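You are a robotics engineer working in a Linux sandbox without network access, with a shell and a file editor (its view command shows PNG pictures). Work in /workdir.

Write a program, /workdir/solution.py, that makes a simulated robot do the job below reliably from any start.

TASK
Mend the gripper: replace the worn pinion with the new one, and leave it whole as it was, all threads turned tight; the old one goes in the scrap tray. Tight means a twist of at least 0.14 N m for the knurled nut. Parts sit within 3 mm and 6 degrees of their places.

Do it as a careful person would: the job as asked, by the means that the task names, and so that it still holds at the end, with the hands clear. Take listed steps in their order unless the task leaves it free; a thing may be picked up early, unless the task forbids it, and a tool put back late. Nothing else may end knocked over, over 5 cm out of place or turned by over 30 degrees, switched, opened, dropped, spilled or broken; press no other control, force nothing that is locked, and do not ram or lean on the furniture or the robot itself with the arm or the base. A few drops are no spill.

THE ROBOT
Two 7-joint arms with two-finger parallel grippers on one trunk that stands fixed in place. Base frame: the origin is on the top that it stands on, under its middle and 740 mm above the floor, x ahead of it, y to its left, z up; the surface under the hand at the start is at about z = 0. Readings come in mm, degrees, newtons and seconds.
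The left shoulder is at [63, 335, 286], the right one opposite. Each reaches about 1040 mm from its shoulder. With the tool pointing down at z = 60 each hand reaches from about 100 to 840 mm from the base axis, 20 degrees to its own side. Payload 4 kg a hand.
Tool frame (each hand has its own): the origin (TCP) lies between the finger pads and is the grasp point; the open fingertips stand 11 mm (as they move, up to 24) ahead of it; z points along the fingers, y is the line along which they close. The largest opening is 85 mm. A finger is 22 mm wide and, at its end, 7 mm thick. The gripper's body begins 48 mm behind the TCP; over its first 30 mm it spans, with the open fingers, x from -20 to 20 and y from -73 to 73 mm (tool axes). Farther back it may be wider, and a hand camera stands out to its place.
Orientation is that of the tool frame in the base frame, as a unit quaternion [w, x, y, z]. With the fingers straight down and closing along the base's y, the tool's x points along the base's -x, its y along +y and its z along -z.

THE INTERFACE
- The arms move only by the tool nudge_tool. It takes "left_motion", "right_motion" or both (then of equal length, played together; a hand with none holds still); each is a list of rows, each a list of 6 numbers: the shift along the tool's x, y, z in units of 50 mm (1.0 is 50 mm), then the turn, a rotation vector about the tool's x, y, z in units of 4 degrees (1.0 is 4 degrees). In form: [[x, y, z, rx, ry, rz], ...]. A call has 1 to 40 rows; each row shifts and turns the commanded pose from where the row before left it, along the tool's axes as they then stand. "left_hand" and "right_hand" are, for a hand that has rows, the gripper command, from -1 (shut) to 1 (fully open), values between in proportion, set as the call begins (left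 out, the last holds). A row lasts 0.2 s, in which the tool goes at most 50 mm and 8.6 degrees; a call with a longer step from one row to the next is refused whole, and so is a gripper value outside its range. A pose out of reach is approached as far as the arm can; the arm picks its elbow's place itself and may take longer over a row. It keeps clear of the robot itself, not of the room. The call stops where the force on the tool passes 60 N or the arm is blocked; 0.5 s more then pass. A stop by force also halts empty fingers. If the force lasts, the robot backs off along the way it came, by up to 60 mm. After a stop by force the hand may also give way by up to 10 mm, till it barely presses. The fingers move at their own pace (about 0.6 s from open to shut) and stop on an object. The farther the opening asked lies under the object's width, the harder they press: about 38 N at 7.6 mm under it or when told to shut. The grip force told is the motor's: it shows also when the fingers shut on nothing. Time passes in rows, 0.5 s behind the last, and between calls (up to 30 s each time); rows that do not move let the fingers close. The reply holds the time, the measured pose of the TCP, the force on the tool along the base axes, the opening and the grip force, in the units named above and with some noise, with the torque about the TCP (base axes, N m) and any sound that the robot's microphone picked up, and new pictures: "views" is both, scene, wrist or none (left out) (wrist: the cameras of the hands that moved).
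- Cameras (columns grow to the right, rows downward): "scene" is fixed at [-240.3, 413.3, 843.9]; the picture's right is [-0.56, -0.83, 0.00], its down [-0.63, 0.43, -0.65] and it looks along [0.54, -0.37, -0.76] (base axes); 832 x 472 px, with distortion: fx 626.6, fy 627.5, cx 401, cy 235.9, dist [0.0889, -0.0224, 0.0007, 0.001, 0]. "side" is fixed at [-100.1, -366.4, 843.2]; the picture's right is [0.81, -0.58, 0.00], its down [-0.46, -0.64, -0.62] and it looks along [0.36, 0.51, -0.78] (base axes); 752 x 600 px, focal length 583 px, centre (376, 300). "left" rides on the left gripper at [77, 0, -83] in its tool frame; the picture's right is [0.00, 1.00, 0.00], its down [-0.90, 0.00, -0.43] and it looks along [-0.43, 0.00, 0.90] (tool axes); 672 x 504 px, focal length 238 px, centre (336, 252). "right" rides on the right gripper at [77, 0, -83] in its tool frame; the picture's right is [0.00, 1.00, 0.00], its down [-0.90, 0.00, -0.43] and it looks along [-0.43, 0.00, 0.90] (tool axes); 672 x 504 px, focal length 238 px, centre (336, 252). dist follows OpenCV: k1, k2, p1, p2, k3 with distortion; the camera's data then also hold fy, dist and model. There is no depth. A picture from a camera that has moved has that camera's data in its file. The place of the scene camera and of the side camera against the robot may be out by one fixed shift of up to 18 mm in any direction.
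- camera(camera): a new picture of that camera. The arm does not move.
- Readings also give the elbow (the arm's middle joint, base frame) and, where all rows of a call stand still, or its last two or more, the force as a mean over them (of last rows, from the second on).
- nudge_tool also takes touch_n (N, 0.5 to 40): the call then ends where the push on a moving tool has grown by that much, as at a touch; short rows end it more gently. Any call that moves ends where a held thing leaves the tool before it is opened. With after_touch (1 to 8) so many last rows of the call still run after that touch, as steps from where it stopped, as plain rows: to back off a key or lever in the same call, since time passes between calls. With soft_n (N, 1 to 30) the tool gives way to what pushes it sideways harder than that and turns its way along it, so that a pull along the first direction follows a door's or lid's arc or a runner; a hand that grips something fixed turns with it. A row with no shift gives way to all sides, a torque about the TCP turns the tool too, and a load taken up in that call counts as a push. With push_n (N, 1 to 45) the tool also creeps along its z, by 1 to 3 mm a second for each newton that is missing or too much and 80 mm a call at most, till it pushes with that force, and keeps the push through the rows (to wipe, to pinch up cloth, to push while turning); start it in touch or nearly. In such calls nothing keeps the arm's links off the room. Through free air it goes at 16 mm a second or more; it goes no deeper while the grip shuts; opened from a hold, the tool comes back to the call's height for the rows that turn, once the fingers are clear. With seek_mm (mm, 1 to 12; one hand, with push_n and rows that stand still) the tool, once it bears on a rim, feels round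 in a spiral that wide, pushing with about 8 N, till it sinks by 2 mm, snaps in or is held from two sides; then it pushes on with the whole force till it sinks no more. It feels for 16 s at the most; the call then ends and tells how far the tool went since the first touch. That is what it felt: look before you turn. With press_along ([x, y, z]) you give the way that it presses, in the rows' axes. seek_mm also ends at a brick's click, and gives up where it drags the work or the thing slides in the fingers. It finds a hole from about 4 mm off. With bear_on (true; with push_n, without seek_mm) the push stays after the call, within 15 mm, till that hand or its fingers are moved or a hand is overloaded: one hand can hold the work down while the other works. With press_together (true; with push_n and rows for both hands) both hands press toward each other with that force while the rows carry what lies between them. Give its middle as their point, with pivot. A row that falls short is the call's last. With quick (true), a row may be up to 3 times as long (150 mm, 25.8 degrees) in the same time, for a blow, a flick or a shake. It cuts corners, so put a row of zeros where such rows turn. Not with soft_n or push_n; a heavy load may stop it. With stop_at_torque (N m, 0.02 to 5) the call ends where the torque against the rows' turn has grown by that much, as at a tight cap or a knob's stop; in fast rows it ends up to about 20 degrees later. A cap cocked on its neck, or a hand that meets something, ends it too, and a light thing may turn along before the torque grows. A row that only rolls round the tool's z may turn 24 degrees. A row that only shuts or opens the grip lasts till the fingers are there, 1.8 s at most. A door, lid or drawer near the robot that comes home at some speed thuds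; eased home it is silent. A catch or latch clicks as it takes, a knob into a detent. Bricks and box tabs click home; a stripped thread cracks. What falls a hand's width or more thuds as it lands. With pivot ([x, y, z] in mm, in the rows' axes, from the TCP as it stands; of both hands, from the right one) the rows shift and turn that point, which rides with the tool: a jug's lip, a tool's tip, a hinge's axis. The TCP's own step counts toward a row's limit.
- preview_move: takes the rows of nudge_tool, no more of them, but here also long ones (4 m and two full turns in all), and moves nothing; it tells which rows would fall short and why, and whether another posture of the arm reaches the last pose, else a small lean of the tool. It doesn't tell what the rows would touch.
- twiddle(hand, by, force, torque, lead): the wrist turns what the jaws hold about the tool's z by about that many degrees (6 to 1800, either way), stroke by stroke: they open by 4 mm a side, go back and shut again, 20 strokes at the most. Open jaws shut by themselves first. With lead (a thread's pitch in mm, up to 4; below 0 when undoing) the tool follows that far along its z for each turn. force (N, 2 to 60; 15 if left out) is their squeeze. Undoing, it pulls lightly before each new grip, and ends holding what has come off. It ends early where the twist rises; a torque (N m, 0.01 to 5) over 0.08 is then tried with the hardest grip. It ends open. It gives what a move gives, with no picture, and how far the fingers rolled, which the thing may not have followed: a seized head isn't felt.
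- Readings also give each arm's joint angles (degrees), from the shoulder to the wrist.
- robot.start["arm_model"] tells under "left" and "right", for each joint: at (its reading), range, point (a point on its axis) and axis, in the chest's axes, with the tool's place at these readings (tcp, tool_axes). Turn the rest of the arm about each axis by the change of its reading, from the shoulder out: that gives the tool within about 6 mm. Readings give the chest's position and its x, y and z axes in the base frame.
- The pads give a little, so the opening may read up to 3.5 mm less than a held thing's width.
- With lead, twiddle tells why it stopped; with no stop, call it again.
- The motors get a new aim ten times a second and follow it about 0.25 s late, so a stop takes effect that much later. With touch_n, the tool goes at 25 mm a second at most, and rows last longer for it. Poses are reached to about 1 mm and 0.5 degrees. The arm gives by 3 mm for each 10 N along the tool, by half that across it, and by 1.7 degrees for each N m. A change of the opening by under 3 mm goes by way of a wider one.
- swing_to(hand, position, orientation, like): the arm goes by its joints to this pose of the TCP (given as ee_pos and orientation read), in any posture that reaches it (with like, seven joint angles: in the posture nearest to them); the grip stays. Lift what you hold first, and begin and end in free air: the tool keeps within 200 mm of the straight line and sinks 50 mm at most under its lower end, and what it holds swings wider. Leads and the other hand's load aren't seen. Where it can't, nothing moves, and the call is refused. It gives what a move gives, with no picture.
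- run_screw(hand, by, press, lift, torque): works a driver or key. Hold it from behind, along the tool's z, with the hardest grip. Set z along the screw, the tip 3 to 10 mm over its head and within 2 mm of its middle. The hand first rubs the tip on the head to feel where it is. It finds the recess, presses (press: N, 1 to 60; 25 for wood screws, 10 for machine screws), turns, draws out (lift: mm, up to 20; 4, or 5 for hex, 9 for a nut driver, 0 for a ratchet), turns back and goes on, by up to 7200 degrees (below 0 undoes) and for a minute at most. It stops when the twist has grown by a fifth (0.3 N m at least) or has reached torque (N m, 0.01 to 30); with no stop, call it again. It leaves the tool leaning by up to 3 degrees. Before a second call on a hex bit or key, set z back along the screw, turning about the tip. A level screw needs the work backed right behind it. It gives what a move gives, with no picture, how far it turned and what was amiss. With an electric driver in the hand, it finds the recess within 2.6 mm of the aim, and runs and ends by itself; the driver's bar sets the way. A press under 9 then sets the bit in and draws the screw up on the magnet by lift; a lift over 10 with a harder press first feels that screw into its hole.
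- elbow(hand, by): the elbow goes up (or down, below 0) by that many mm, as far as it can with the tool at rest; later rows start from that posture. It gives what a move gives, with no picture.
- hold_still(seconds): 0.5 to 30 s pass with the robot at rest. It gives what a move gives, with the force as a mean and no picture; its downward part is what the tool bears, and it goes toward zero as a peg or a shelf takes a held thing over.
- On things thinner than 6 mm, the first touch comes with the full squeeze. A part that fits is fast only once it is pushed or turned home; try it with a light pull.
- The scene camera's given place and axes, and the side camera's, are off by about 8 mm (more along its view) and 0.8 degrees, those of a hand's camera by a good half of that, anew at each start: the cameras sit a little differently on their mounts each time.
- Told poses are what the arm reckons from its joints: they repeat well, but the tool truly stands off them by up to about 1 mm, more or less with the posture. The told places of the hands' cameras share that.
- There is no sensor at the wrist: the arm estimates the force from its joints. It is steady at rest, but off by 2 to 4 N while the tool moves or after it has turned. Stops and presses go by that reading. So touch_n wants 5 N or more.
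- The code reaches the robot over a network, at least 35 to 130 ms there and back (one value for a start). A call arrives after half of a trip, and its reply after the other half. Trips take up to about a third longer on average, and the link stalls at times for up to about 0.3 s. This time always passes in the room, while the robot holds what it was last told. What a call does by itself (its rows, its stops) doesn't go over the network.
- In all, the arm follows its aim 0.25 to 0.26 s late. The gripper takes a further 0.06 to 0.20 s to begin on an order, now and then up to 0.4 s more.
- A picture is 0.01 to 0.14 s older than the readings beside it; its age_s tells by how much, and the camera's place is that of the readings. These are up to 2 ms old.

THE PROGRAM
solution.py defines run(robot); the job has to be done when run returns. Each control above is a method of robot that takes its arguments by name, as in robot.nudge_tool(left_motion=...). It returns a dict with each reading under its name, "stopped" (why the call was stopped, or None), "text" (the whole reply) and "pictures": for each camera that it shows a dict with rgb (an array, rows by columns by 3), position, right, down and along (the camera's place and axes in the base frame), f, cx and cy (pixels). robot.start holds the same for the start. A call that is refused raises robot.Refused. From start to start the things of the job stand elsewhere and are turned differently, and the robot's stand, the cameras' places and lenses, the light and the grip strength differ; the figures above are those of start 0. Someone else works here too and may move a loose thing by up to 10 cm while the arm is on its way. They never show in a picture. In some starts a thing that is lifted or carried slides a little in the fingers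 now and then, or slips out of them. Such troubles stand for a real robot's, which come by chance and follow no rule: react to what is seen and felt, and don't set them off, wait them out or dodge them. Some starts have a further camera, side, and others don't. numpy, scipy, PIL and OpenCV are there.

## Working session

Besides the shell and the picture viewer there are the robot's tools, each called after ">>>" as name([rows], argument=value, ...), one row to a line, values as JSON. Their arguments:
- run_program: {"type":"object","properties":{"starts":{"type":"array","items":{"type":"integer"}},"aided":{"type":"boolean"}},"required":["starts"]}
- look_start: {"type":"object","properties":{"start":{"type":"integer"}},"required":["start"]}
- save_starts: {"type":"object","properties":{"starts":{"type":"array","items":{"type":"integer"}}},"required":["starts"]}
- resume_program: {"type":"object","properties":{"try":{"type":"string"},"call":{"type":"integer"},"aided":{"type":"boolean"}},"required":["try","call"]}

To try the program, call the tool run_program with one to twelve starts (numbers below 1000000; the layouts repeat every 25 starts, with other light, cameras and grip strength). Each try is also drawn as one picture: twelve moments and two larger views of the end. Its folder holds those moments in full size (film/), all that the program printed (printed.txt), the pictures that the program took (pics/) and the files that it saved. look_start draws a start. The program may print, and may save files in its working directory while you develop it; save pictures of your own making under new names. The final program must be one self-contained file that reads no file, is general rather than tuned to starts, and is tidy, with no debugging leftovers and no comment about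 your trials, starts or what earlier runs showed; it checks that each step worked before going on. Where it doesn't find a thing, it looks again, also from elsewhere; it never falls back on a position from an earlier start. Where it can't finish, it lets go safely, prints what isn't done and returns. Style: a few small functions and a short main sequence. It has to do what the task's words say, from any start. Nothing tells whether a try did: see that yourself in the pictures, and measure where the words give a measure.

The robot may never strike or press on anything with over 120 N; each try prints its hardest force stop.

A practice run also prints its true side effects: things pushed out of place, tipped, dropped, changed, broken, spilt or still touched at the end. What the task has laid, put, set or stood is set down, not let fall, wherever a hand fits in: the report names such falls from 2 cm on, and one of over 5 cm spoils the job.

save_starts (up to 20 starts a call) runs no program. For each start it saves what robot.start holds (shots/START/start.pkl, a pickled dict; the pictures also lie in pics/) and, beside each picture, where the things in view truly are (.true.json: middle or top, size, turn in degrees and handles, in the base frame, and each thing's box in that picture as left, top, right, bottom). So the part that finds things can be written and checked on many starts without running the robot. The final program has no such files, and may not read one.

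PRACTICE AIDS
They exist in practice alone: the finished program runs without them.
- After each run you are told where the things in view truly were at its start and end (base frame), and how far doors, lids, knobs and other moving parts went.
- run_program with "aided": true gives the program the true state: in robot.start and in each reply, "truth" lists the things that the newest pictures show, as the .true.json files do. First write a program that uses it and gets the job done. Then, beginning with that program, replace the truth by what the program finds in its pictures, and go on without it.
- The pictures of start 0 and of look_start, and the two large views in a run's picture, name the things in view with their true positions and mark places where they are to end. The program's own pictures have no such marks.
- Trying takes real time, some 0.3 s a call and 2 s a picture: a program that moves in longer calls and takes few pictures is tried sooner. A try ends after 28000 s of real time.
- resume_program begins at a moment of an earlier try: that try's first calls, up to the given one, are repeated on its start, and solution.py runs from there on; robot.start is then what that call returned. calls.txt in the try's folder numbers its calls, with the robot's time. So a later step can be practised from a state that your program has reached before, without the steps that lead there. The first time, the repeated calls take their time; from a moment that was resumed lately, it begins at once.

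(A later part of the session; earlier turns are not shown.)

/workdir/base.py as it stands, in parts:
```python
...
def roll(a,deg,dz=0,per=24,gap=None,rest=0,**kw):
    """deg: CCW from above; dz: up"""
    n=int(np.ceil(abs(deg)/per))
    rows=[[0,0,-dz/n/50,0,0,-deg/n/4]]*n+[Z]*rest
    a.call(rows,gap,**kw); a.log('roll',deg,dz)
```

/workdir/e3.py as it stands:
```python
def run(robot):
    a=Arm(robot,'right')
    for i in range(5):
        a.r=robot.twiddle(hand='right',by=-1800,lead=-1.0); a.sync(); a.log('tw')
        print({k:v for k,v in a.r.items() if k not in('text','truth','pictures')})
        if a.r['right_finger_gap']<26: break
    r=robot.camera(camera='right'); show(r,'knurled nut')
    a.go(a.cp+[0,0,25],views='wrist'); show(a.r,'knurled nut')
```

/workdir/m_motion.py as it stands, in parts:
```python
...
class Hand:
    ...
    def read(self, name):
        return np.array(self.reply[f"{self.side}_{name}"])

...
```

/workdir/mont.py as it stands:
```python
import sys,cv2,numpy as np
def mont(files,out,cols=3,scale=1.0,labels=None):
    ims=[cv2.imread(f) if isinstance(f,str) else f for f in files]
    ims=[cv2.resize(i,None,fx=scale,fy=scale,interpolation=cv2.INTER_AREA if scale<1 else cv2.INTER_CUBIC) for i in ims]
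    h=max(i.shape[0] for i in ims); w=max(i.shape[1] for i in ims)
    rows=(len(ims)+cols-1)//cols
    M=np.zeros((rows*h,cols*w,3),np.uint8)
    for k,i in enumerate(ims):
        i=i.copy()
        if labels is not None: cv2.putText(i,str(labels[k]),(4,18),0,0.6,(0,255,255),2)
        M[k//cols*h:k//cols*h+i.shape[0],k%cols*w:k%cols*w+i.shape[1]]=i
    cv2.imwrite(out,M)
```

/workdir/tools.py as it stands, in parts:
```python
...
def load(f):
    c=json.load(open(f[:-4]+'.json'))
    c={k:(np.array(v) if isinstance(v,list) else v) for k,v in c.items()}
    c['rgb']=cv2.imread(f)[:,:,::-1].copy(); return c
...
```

View /workdir/v/a.png

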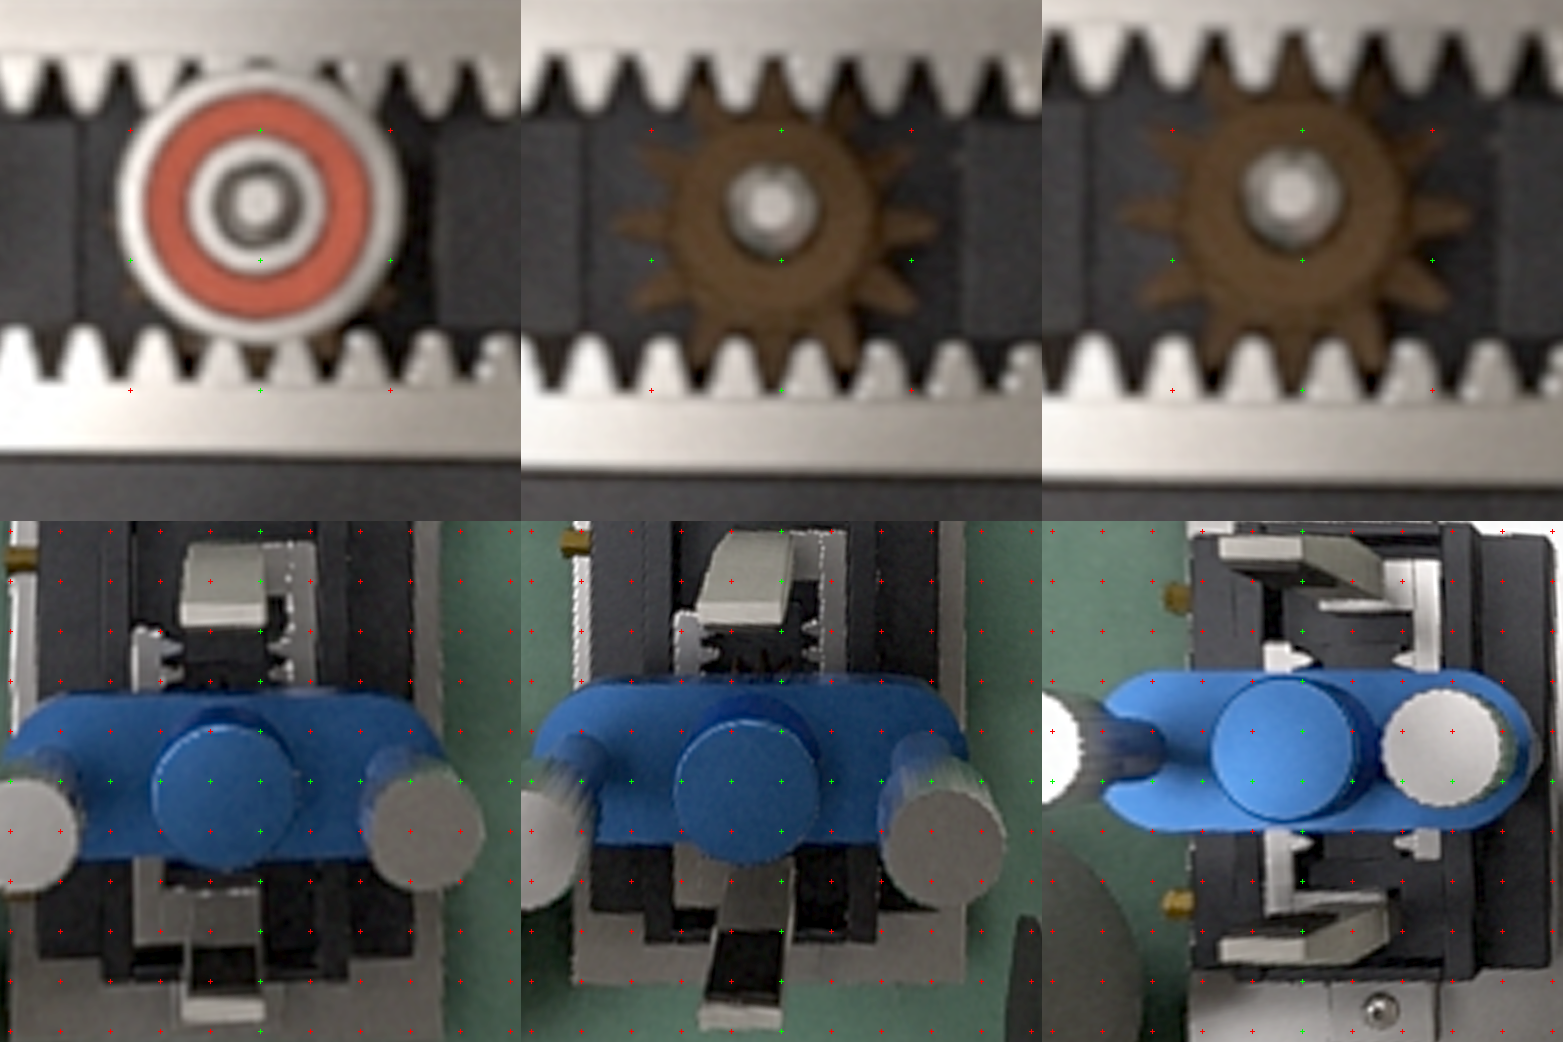

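```bash
cd /workdir; mkdir -p src; cat > src/a_base.py <<'EOF'
"""Mend the bench gripper: swap its worn pinion for the new one and screw it together again.

Lengths are in mm and angles in degrees, in the robot's base frame.
"""
import itertools
from dataclasses import dataclass, field

import cv2
import numpy as np
from scipy import ndimage, optimize
from scipy.spatial.transform import Rotation

UP = np.array([0.0, 0.0, 1.0])
STILL = [0.0] * 6


class Trouble(Exception):
    """A step did not work."""


# ---------------------------------------------------------------- geometry

def turn(rotvec):
    return Rotation.from_rotvec(rotvec, degrees=True).as_matrix()


def heading(yaw):
    return np.array([np.cos(np.radians(yaw)), np.sin(np.radians(yaw)), 0.0])


def bearing_of(vector):
    return np.degrees(np.arctan2(vector[1], vector[0]))


def wrap(angle, period=360.0):
    return (angle + period / 2) % period - period / 2


def at_height(point, z):
    return np.array([point[0], point[1], z], float)


def apart(a, b):
    """Distance as seen from above."""
    return np.linalg.norm(np.asarray(a)[..., :2] - np.asarray(b)[..., :2], axis=-1)

EOF
cat > src/b_vision.py <<'EOF'

# ---------------------------------------------------------------- pictures

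class View:
    """A hand camera's picture, its colours balanced on the green mat."""

    def __init__(self, picture, mount):
        self.picture, self.mount = picture, mount
        rgb = picture["rgb"].astype(np.float32)
        self.rgb = rgb
        mat = self.coloured("mat")
        if mat.mean() > 0.02:
            self.rgb = rgb * np.float32(MAT_RGB / np.median(rgb[mat], axis=0))
        self.edges = {}

    def camera(self):
        """Place and axes of the camera, corrected for how it sits on its mount."""
        told = np.column_stack([self.picture[name] for name in ("right", "down", "along")])
        return self.picture["position"] + told @ self.mount[:3], told @ turn(self.mount[3:])

    def project(self, points):
        """Pixels as complex numbers: column + row * 1j."""
        place, axes = self.camera()
        x, y, depth = np.moveaxis((points - place) @ axes, -1, 0)
        return (x + 1j * y) * self.picture["f"] / np.maximum(depth, 1e-3) + self.picture["cx"] + 1j * self.picture["cy"]

    def sample(self, image, points):
        return sample(image, self.project(points))

    def coloured(self, colour):
        hue, saturation, value = cv2.split(cv2.cvtColor(cv2.GaussianBlur(self.rgb, (0, 0), 0.8), cv2.COLOR_RGB2HSV))
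        middle, spread, (palest, richest), darkest = COLOURS[colour]
        return (abs(wrap(hue - middle)) <= spread) & (saturation >= palest) & (saturation <= richest) & (value > darkest)

    def edge_field(self, blur):
        """Doubled direction of the edges at twice the picture's size; length near 1 on any clear edge."""
        if blur not in self.edges:
            image = cv2.resize(np.log(self.rgb + 20), None, fx=2, fy=2, interpolation=cv2.INTER_CUBIC)
            image = cv2.GaussianBlur(image, (0, 0), 1.2)
            slope = cv2.Sobel(image, -1, 1, 0, scale=0.25) + 1j * cv2.Sobel(image, -1, 0, 1, scale=0.25)
            edges = (slope ** 2).sum(axis=2)
            edges /= cv2.dilate(abs(edges), np.ones((7, 7))) + 0.05 ** 2
            edges = np.dstack([edges.real, edges.imag])
            self.edges[blur] = cv2.GaussianBlur(edges, (0, 0), 2 * blur) * np.hypot(1, blur / 0.7) if blur else edges
        return self.edges[blur]

    def edge_match(self, points, tangents, blur):
        """For each model point, how well the picture shows an edge along its tangent (-1 to 1)."""
        pixels = self.project(points)
        way = (self.project(points + 0.1 * tangents) - pixels) ** 2
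        seen = sample(self.edge_field(blur), 2 * pixels + (0.5 + 0.5j))
        return -(seen[..., 0] * way.real + seen[..., 1] * way.imag) / (abs(way) + 1e-12)


def sample(image, pixels):
    pixels = np.atleast_2d(pixels).astype(np.complex64)
    return cv2.remap(np.asarray(image, np.float32), pixels.real.copy(), pixels.imag.copy(), cv2.INTER_LINEAR)


MAT_RGB = np.array([62.0, 98.0, 78.0])
COLOURS = {  # hue, its spread, range of saturation, least value
    "mat": (145, 40, (0.17, 0.7), 15),
    "blue": (216, 20, (0.55, 1.0), 30),
    "red": (5, 14, (0.5, 1.0), 50),
    "gold": (44, 16, (0.45, 1.0), 45),
    "brown": (25, 20, (0.35, 1.0), 15),
    "grey": (0, 180, (0.0, 0.17), 50),
}


# ---------------------------------------------------------------- shapes and their poses

@dataclass
class Shape:
    """A solid with its origin in the middle of its top face."""
    prisms: list  # radius, x from, x to, z from, z to
    rings: list = field(default_factory=list)  # radius, x, z of holes and markings

    def holds(self, points):
        x, y, z = np.moveaxis(points, -1, 0)
        return np.any([(np.hypot(x - np.clip(x, x0, x1), y) < r - 0.1) & (z > z0 + 0.1) & (z < z1 - 0.1)
                       for r, x0, x1, z0, z1 in self.prisms], axis=0)

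    def edges(self, eye):
        """Points and tangents of the edges that show from the eye, all in the shape's own frame."""
        lines = [outline(r, x, x, z) for r, x, z in self.rings]
        for r, x0, x1, z0, z1 in self.prisms:
            lines += [outline(r, x0, x1, z0), outline(r, x0, x1, z1)]
        points, tangents = (np.vstack(part) for part in zip(*lines))
        rays = (eye - points) / np.linalg.norm(eye - points, axis=1, keepdims=True)
        shown = ~self.holds(points + rays * np.geomspace(1, 50, 16)[:, None, None]).any(axis=0)
        return points[shown], tangents[shown]


def outline(radius, x0, x1, z):
    """Points and tangents round a circle that is drawn out from x0 to x1."""
    angles = np.linspace(0, 2 * np.pi, 4 * round(radius), endpoint=False) + 0.01
    points = [(radius * np.cos(a) + (x1 if np.cos(a) > 0 else x0), radius * np.sin(a), z) for a in angles]
    tangents = [(-np.sin(a), np.cos(a), 0) for a in angles]
    flanks = [(x, y, z) for x in np.arange(x0 + 1, x1, 2.0) for y in (-radius, radius)]
    return np.array(points + flanks), np.array(tangents + [(1, 0, 0)] * len(flanks))


@dataclass
class Fit:
    place: np.ndarray
    axes: np.ndarray
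    match: float = 0.0  # share of the shape's edges that the pictures show


def fit_shape(shape, views, guess, shift, twist=(0, 0, 0), blurs=(1.5, 0)):
    """The pose near the guess, within these shifts and twists, at which the shape's edges show best."""
    random = np.random.default_rng(0)
    ranges = np.array([*shift, *twist], float)
    edges = [shape.edges(guess.axes.T @ (view.camera()[0] - guess.place)) for view in views]
    steps = random.uniform(-1, 1, (3000, 6)) * ranges
    for blur, spread in zip(np.repeat(blurs, 3), np.geomspace(0.12, 0.008, 3 * len(blurs))):
        places, axes = guess.place + steps[:, :3], turn(steps[:, 3:]) @ guess.axes
        matches = np.hstack([view.edge_match(places[:, None] + points @ axes.mT, tangents @ axes.mT, blur)
                             for view, (points, tangents) in zip(views, edges)]).mean(axis=1)
        best = np.argsort(-matches)[:12]
        steps = np.repeat(steps[best], 40, axis=0) + random.normal(0, spread, (480, 6)) * ranges
    return Fit(places[best[0]], axes[best[0]], matches[best[0]])

EOF
cat > t_cal.py <<'EOF'
import pickle,time,sys
exec(open('src/a_base.py').read()+open('src/b_vision.py').read())
from mont import mont
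NUT_TOP=Shape([(11,0,0,-0.01,0)])
LID=Shape([(11,-37,-37,4,18),(11,37,37,4,18),(15,0,0,-12,0),(17,-30,30,-13,-12)])
def draw(view,shape,fit,w=80,s=3):
    c=view.project(fit.place); u,v=int(c.real),int(c.imag)
    im=cv2.resize(cv2.getRectSubPix(np.clip(view.rgb*1.4,0,255).astype(np.uint8)[:,:,::-1].copy(),(2*w+1,2*w+1),(u,v)),None,fx=s,fy=s,interpolation=cv2.INTER_CUBIC)
    p,t=shape.edges(fit.axes.T@(view.camera()[0]-fit.place))
    for q in view.project(fit.place+p@fit.axes.T):
        cv2.circle(im,(int(round((q.real-u+w+.5)*s-.5)),int(round((q.imag-v+w+.5)*s-.5))),1,(0,0,255),-1)
    return im
if __name__=='__main__':
  ims=[]
  for s in (6,12,15):
    log=pickle.load(open(f'runs/009_start{s}/log.pkl','rb'))
    mount=np.zeros(6); views=[];pix=[]
    for tag,side,r in log:
        if tag[0]!='C': continue
        t=[t for t in r['truth'] if t['name']=='gripper housing'][0]
        v=View(r['pictures'][side],mount); t0=time.time()
        f=fit_shape(LID,[v],Fit(at_height(t['centre'],70),turn(UP*(t['yaw']+90))),(14,14,10),(0,0,5),(3,1.5,0))
        ims.append(draw(v,LID,f))
        ns=[fit_shape(NUT_TOP,[v],Fit(f.place+f.axes@[x,0,18],np.eye(3)),(2,2,0),blurs=(0,)) for x in (-37,37)]
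        print(s,tag,np.round(f.place-t['centre'],1),round(f.match,2),[round(n.match,2) for n in ns],round(time.time()-t0,2))
        views.append(v); pix.append(v.project(np.array([n.place for n in ns])))
    def res(p):
        mount[:]=p[:6]
        nuts=at_height(p[6:8],88)+np.outer([-37,37],heading(p[8]))
        e=np.concatenate([v.project(nuts)-q for v,q in zip(views,pix)])
        return np.r_[e.real,e.imag,p[:3]/25,p[3:6]/2.5]
    o=optimize.least_squares(res,np.r_[np.zeros(6),t['centre'][:2],t['yaw']+90])
    print(np.round(o.x,2),t['centre'],t['yaw']+90,np.round(o.fun[:-6],1))
    print('  sd',np.round(0.2*np.sqrt(np.diag(np.linalg.inv(o.jac.T@o.jac))),2))
  mont(ims,'v/a.png',4,0.85)
EOF
python t_cal.py
```

```text
6 C0 [ 2.8 -0.9 41.2] 0.42 [np.float64(0.5), np.float64(0.54)] 4.43
6 C1 [ 2.1  2.9 41.2] 0.41 [np.float64(0.41), np.float64(0.5)] 3.27
6 C2 [ 3.4 -1.8 41.8] 0.38 [np.float64(0.44), np.float64(0.51)] 2.66
6 C3 [-2.2 -4.4 42.1] 0.37 [np.float64(0.53), np.float64(0.33)] 2.93
[ -5.76  -1.47   5.74   0.37   0.54   0.36 224.18  48.93  23.48] [225.0, 49.0, 34.0] 24.0 [-0.3  0.4 -0.1  0.2 -0.9  0.5  0.5 -0.3  0.4  0.4 -0.1  0.2 -0.6 -0.
 -1.3  0.9]
  sd [0.7  0.27 0.18 0.1  0.23 0.45 0.06 0.06 0.5 ]
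12 C0 [ 7.4 -2.9 38.4] 0.44 [np.float64(0.48), np.float64(0.61)] 2.0
12 C1 [ 6.4  4.1 38.9] 0.47 [np.float64(0.55), np.float64(0.56)] 1.92
12 C2 [ 6.5 -4.7 38.6] 0.44 [np.float64(0.45), np.float64(0.52)] 1.92
12 C3 [-2.5 -7.8 39.3] 0.38 [np.float64(0.74), np.float64(0.42)] 2.1
[-6.0800e+00 -3.2000e+00  2.4600e+00 -1.8000e-01 -5.1000e-01 -1.6000e-01
  1.6626e+02  2.0830e+01  2.9670e+01] [166.0, 21.0, 34.0] 30.0 [-0.4  0.5  0.   0.1  0.5 -0.2 -0.2 -0.1  0.2  0.  -0.3 -0.3  0.2  0.3
 -0.1 -0.1]
  sd [0.71 0.28 0.19 0.1  0.23 0.45 0.06 0.06 0.5 ]
15 C0 [-7.8 -2.  23. ] 0.44 [np.float64(0.61), np.float64(0.56)] 2.11
15 C1 [-2.6 -7.3 23.6] 0.46 [np.float64(0.48), np.float64(0.46)] 2.11
15 C2 [-7.5 -0.9 23.6] 0.41 [np.float64(0.49), np.float64(0.42)] 2.4
15 C3 [-2.1  7.  24.9] 0.44 [np.float64(0.55), np.float64(0.42)] 3.36
[ 4.8500e+00  3.0800e+00 -1.1860e+01  1.0000e-01  5.2000e-01  8.0000e-02
  1.3531e+02  3.8800e+01 -1.2950e+01] [136.0, 39.0, 34.0] -13.0 [-0.2 -0.1  0.1  0.6 -0.3 -0.   0.1 -0.2  0.1  0.6 -0.2 -0.2  0.2  0.5
 -0.8 -0.1]
  sd [0.74 0.35 0.23 0.12 0.23 0.45 0.07 0.06 0.5 ]
```

View /workdir/v/a.png

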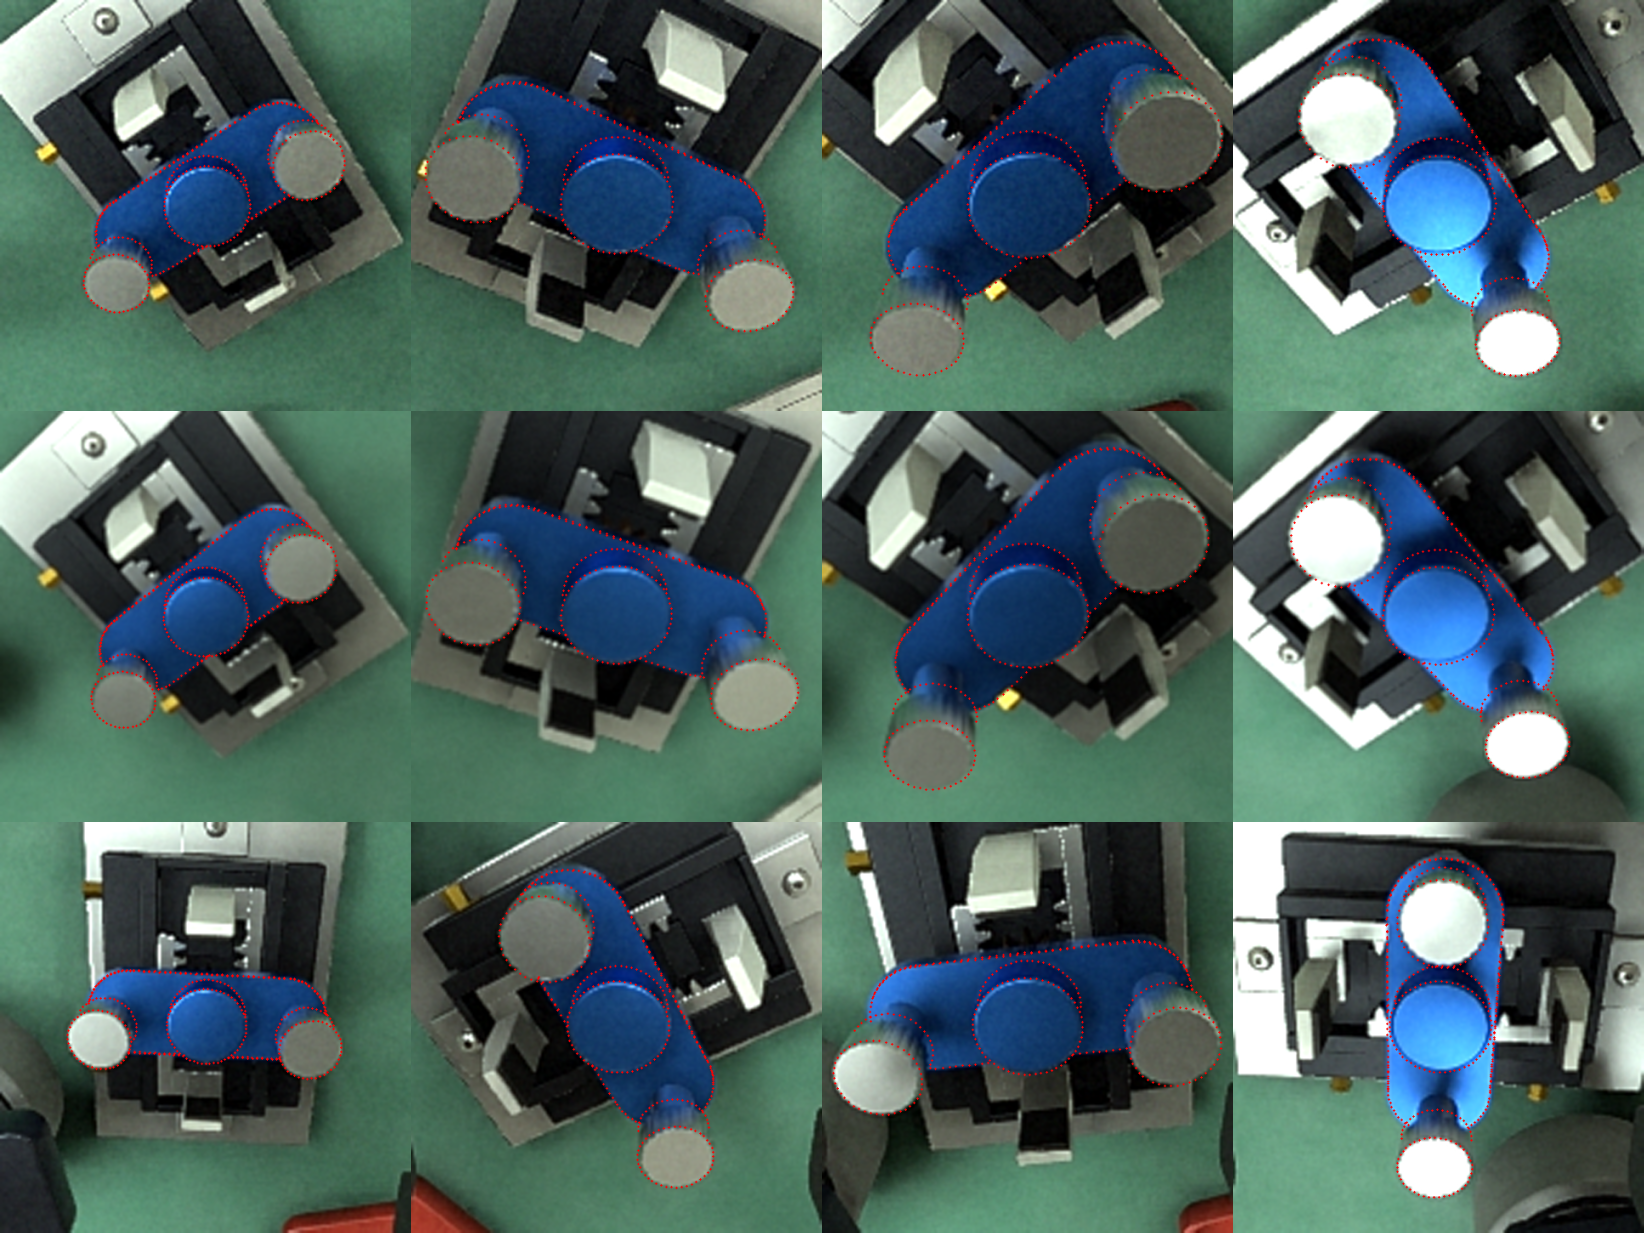

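```bash
cd /workdir; cat > t_dim.py <<'EOF'
from t_cal import *
np.set_printoptions(suppress=True,linewidth=160)
data={}
for s in (6,12,15):
    log=pickle.load(open(f'runs/009_start{s}/log.pkl','rb'))
    mount=np.zeros(6); vs=[]
    for tag,side,r in log:
        if tag[0]!='C': continue
        t=[t for t in r['truth'] if t['name']=='gripper housing'][0]
        v=View(r['pictures'][side],mount)
        f=fit_shape(LID,[v],Fit(at_height(t['centre'],70),turn(UP*(t['yaw']+90))),(14,14,12),(0,0,5),(3,1.5,0))
        vs.append((v,f))
    data[s]=(mount,vs,t)
def ring(r): return Shape([],[(r,0,0)])
Shape.holds0=Shape.holds
Shape.holds=lambda self,p: self.holds0(p) if self.prisms else np.zeros(p.shape[:-1],bool)
def pick(v,f,r,x,z): return fit_shape(ring(r),[v],Fit(f.place+f.axes@[x,0,z],np.eye(3)),(1.5,1.5,0),blurs=(0,))
for r in (10.2,10.4,10.6,10.8,11):
    print('nut',r,[round(np.mean([pick(v,f,r,x,18).match for v,f in data[s][1] for x in (-37,37)]),3) for s in data])
for r in (14.2,14.5,14.75,15):
    print('boss',r,[round(np.mean([pick(v,f,r,0,0).match for v,f in data[s][1]]),3) for s in data])
for rn in (10.5,10.7):
 for s,(mount,vs,t) in data.items():
    mount[:]=0
    pix=[v.project(np.array([pick(v,f,*a).place for a in ((rn,-37,18),(rn,37,18),(14.7,0,0))])) for v,f in vs]
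    def res(p):
        mount[:]=p[:6]
        nuts=at_height(p[6:8],88)+np.outer([-37,37,0],heading(p[8])); nuts[2]+=p[9:12]
        e=np.concatenate([v.project(nuts)-q for (v,f),q in zip(vs,pix)])
        return np.r_[e.real,e.imag,p[:3]/25,p[3:6]/2.5]
    o=optimize.least_squares(res,np.r_[np.zeros(6),t['centre'][:2],t['yaw']+90,0,0,-18])
    print(rn,np.round(o.x,2),t['centre'],t['yaw']+90,'\n   ',np.round(o.fun[:-6],1))
EOF
python t_dim.py 2>&1 | sed 's/np.float64//g'
```

```text
nut 10.2 [(0.505), (0.49), (0.546)]
nut 10.4 [(0.573), (0.574), (0.625)]
nut 10.6 [(0.582), (0.61), (0.625)]
nut 10.8 [(0.532), (0.584), (0.564)]
nut 11 [(0.47), (0.538), (0.499)]
boss 14.2 [(0.449), (0.451), (0.463)]
boss 14.5 [(0.474), (0.453), (0.516)]
boss 14.75 [(0.515), (0.492), (0.536)]
boss 15 [(0.479), (0.493), (0.491)]
10.5 [ -5.41  -3.09   5.71  -0.09   0.42   0.35 224.01  49.    23.61   0.17  -0.1  -18.92] [225.0, 49.0, 34.0] 24.0 
    [-0.1  0.1  0.2  0.2 -0.3  0.1 -0.6  0.  -0.1 -0.2  0.3  0.4  0.3 -0.3 -0.1  0.2  0.2  0.1  0.3 -0.3 -0.3 -0.5  0.2  0.3]
10.5 [ -6.76  -4.42   2.22  -0.58  -0.16  -0.09 166.58  20.68  29.49   0.11  -0.3  -19.05] [166.0, 21.0, 34.0] 30.0 
    [-0.1  0.3  0.3 -0.5 -0.5  0.2 -0.2  0.4  0.3 -0.7 -0.   0.5  0.2  0.1  0.   0.2  0.  -0.3  0.1 -0.5 -0.3 -0.5  0.6  0.5]
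10.5 [  5.58   1.87 -11.79  -0.17   0.33   0.05 135.31  38.96 -12.81   0.17  -0.54 -19.3 ] [136.0, 39.0, 34.0] -13.0 
    [-0.1  0.5  0.   0.1 -0.  -0.1 -0.2  0.2 -0.2  0.1  0.1 -0.4  0.1  0.1  0.3 -0.2 -0.1 -0.1  0.2 -0.1  0.2 -0.4  0.4 -0.4]
10.7 [ -5.51  -3.32   5.71  -0.15   0.43   0.35 223.95  49.13  23.6    0.18  -0.21 -19.  ] [225.0, 49.0, 34.0] 24.0 
    [-0.1 -0.   0.3  0.  -0.   0.2 -0.7 -0.  -0.1 -0.2  0.3  0.5  0.1 -0.1 -0.1  0.4  0.2  0.1  0.2 -0.3 -0.3 -0.5  0.1  0.3]
10.7 [ -6.76  -4.31   2.37  -0.56  -0.17  -0.05 166.59  20.65  29.48   0.07  -0.25 -18.98] [166.0, 21.0, 34.0] 30.0 
    [-0.4  0.4  0.3 -0.3 -0.3  0.3 -0.3  0.1  0.3 -0.5 -0.   0.6  0.2  0.   0.   0.4  0.  -0.3  0.1 -0.4 -0.3 -0.6  0.3  0.6]
10.7 [  5.8    1.58 -11.65  -0.28   0.24   0.01 135.37  38.96 -12.83   0.07  -0.53 -19.24] [136.0, 39.0, 34.0] -13.0 
    [-0.   0.1  0.2  0.1  0.1 -0.  -0.3  0.2 -0.2  0.2  0.1 -0.3 -0.1  0.2  0.2 -0.1  0.1 -0.1  0.2 -0.3  0.3 -0.4  0.3 -0.3]
```

```bash
cd /workdir; cat > src/c_motion.py <<'EOF'

# ---------------------------------------------------------------- hands
# A pose is (x, y, z, yaw, pitch, roll). With all angles at 0 the fingers point down and close
# along y, and the camera stands toward -x. A positive pitch leans the wrist away from the camera.

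FINGERTIP = 23.0  # ahead of the TCP
WRIST = 309.5  # behind the TCP
REACH = (258.0, 712.0)  # of the wrist from the shoulder
ROLL_RANGE = 125.0  # of the last joint, to either side


def pose_at(point, yaw, pitch=0.0):
    return np.array([*point, yaw, pitch, 0.0], float)


def raised(pose, by):
    return pose + [0, 0, by, 0, 0, 0]


def tool_axes(poses):
    return Rotation.from_euler("ZYX", np.asarray(poses)[..., 3:], degrees=True).as_matrix() * [-1, 1, -1]


def rows_between(a, b, step=35.0, spin=8.0):
    """Rows of nudge_tool for a straight move from pose a to pose b."""
    change = b - a
    if np.allclose(np.delete(change, 3), 0) and np.allclose(a[4:], 0):
        spin = max(spin, 23.0)
    count = int(np.ceil(max(np.linalg.norm(change[:3]) / step, np.abs(change[3:]).sum() / spin, 1)))
    poses = a + np.outer(np.arange(count + 1) / count, change)
    axes = tool_axes(poses)
    shifts = np.einsum("nij,ni->nj", axes[:-1], np.diff(np.round(poses[:, :3] - a[:3], 1), axis=0))
    turns = Rotation.from_matrix(axes[:-1].mT @ axes[1:]).as_rotvec(degrees=True)
    return np.hstack([shifts / 50, turns / 4]).tolist()


class Hand:
    """One arm with its gripper and camera. `aim` is the commanded pose."""

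    def __init__(self, robot, side):
        self.robot, self.side, self.reply = robot, side, robot.start
        self.outward = 1 if side == "left" else -1
        chest = np.array(robot.start["chest position"])
        self.base, self.shoulder = chest + np.array(robot.start["arm_model"][side]["point"][:2])
        self.mount = np.zeros(6)
        self.calibrated = False
        self.aim = self.pose()

    def read(self, name):
        return np.array(self.reply[f"{self.side}_{name}"])

    def pose(self):
        axes = Rotation.from_quat(np.roll(self.read("orientation"), -1)).as_matrix() * [-1, 1, -1]
        return self.unwound(np.r_[self.read("ee_pos"), Rotation.from_matrix(axes).as_euler("ZYX", degrees=True)])

    def easy_yaw(self, point):
        """The yaw at which the last joint is in the middle of its range."""
        return bearing_of(np.asarray(point)[:3] - self.base) - 180

    def unwound(self, pose):
        easy = self.easy_yaw(pose)
        return np.r_[pose[:3], easy + wrap(pose[3] - easy), pose[4:]]

    def within_reach(self, pose):
        stretch = np.linalg.norm(pose[:3] - WRIST * tool_axes(pose)[:, 2] - self.shoulder)
        return REACH[0] < stretch < REACH[1] and abs(wrap(pose[3] - self.easy_yaw(pose))) <= ROLL_RANGE

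    def can_follow(self, path):
        rows = [row for a, b in itertools.pairwise([self.aim, *path]) for row in rows_between(a, b, 150, 60)]
        return "fall short" not in self.robot.preview_move(**{f"{self.side}_motion": rows})["text"]

    def play(self, rows, gap=None, **options):
        """Run the rows; returns why they were stopped, or None."""
        if gap is not None:
            options[f"{self.side}_hand"] = float(np.clip(gap / 42.5 - 1, -1, 1))
        self.reply = self.robot.nudge_tool(**{f"{self.side}_motion": rows}, **options)
        stopped = self.reply["stopped"]
        if stopped:
            self.aim = self.pose()
        if stopped and "left the tool" in stopped:
            raise Mishap("it slipped out of the fingers")
        return stopped

    def move(self, path, gap=None, step=35.0):
        """Go through free air along these poses."""
        rows = [row for a, b in itertools.pairwise([self.aim, *path]) if not np.allclose(a, b)
                for row in rows_between(a, b, step) + [STILL]] or [STILL]
        stopped = any(self.play(rows[first:first + 40], gap) for first in range(0, len(rows), 40))
        error = np.abs(self.pose() - path[-1])
        if stopped or error[:3].max() > 5 or error[3:].max() > 4:
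            self.aim = self.pose()
            raise Mishap(f"the {self.side} hand did not get where it was sent")
        self.aim = path[-1]

    def feel_down(self, z, step=2.0, force=6.0):
        """Lower the hand to z, or till it touches; returns the height reached."""
        goal = raised(self.aim, z - self.aim[2])
        if not self.play(rows_between(self.aim, goal, max(step, abs(z - self.aim[2]) / 39)), touch_n=force):
            self.aim = goal
        return self.read("ee_pos")[2]

    def set_gap(self, gap):
        self.play([STILL], gap)
        return float(self.read("finger_gap"))

    def look(self):
        self.reply = self.robot.camera(camera=self.side) | {key: value for key, value in self.reply.items() if key != "pictures"}
        return View(self.reply["pictures"][self.side], self.mount)

    def swing_home(self):
        """From whatever posture, go high up to the arm's own side with the elbow up and the wrist unwound."""
        self.move([raised(self.aim, max(0, 350 - self.aim[2]))])
        home = self.home()
        azimuth = -self.outward * (home[3] + 180)
        quaternion = np.roll(Rotation.from_matrix(tool_axes(home)).as_quat(), 1)
        self.reply = self.robot.swing_to(hand=self.side, position=home[:3].tolist(), orientation=quaternion.tolist(),
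                                         like=[float(azimuth), 0, 0, 95, 0, 85, 0])
        self.aim = self.pose() if self.reply["stopped"] else home

    def home(self):
        point = at_height(self.base + [270, 130 * self.outward, 0], 360)
        return pose_at(point, self.easy_yaw(point))

EOF
cat > src/dev.py <<'EOF'


# ======== development wrapper (not part of the final program) ========
import pickle as _pickle, time as _time, traceback as _tb
_trace = open('trace.txt', 'w')
_log = []
def note(*a):
    _trace.write('   # ' + ' '.join(str(np.round(x, 2).tolist()) if isinstance(x, (np.ndarray, float, np.floating)) else str(x) for x in a) + '\n'); _trace.flush()
class _Spy:
    def __init__(self, robot):
        self._r = robot; self.start = robot.start; self.Refused = robot.Refused; self._n = 0; self._seen = {}; self.last = robot.start; self.truth = []
    def __getattr__(self, name):
        f = getattr(self._r, name)
        def call(**k):
            self._n += 1
            side = k.get('hand') or k.get('camera') or ('left' if 'left_motion' in k else 'right')
            try:
                r = f(**k)
            except self.Refused as e:
                _trace.write(f'{self._n} {name} REFUSED {e}\n'); raise
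            opts = {a: (round(b, 2) if isinstance(b, float) else b) for a, b in k.items() if not a.endswith('motion') and a not in ('hand', 'camera', 'orientation', 'like')}
            s = f"{self._n} {name[:5]} {side[0]}{len(k.get(side + '_motion', []))} {opts or ''} "
            if name == 'preview_move':
                s += r['text'][:150].replace('\n', ' ')
            elif f'{side}_ee_pos' in r:
                self.last = r
                ax = Rotation.from_quat(np.roll(r[f'{side}_orientation'], -1)).as_matrix()
                e = Rotation.from_matrix(ax * [-1, 1, -1]).as_euler('ZYX', degrees=True)
                s += f"t{r['clock']} {r[side + '_ee_pos']} {np.round(e, 1).tolist()} F{r[side + '_force']} Mz{r[side + '_moment'][2]} g{r[side + '_finger_gap']}/{r[side + '_finger_force']} J{np.round(r[side + '_joint angles']).astype(int).tolist()}"
                if r.get('stopped'): s += ' STOP ' + r['stopped'][:110]
                s += ' '.join(' !' + l[:160] for l in r['text'].split('\n') if l and not l.startswith(('left', 'right', 'chest', 'clock', 'stopped', 'pic')))
                for t in r.get('truth', []):
                    if 'centre' in t and t['name'] in ('pinion', 'worn pinion', 'ball bearing', 'bearing bridge', 'knurled nut') and r[side + '_finger_force'] > 4:
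                        rel = ax.T @ (np.array(t['centre']) - r[side + '_ee_pos'])
                        if np.linalg.norm(rel - [0, 0, 22]) < 12: s += f" <{t['name']} rel{np.round(rel, 1).tolist()} tilt{t['tilt']}>"
            if r.get('truth'): self.truth = r['truth']
            _log.append((self._n, name, k, {a: b for a, b in r.items() if a != 'pictures'}, {c: {a: b for a, b in p.items() if a != 'rgb'} for c, p in r.get('pictures', {}).items()}))
            _trace.write(s.replace(', ', ',') + '\n'); _trace.flush()
            return r
        return call
_run = run
def run(robot):
    t0 = _time.time(); spy = _Spy(robot)
    try:
        (experiment if 'experiment' in globals() else _run)(spy)
    except Exception:
        print(_tb.format_exc()[-900:])
    print('real', round(_time.time() - t0), 'sim', spy.last['clock'], 'calls', spy._n)
    _pickle.dump(_log, open('log.pkl', 'wb'))
EOF
python - <<'EOF'
import re
p='/workdir/src/a_base.py'
s=open(p).read()
s=s.replace('''class Trouble(Exception):
    """A step did not work."""
''','''class Trouble(Exception):
    """The job cannot go on."""


class Mishap(Trouble):
    """A step did not work, but can be tried again."""
''')
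open(p,'w').write(s)
EOF
grep -n "camera" runs/00*/calls.txt | head -3; grep -n "robot.camera\|preview_move" e*.py base.py | head
```

```text
runs/004_start0/calls.txt:11:11 48.8 s camera
runs/004_start0/calls.txt:13:13 117.2 s camera
runs/005_start0/calls.txt:11:11 48.8 s camera
e2.py:15:    robot.camera(camera='right')
e2.py:17:    r=robot.camera(camera='right'); print(r['truth'])
e3.py:7:    r=robot.camera(camera='right'); show(r,'knurled nut')
e5.py:12:    print(robot.preview_move(right_motion=[[0.0013,0,0,0,0,0]]*10)['text'][-600:])
e6.py:36:        print(nm,robot.preview_move(right_motion=rows_to(a.cp,a.cR,[*p[:2],150],down(y),40,8)+rows_to([*p[:2],150],down(y),p,down(y),20))['text'][:400])
e6.py:61:    show(robot.camera(camera='right'),'knurled nut')
e6.py:64:        show(robot.camera(camera='right'),'knurled nut')
```

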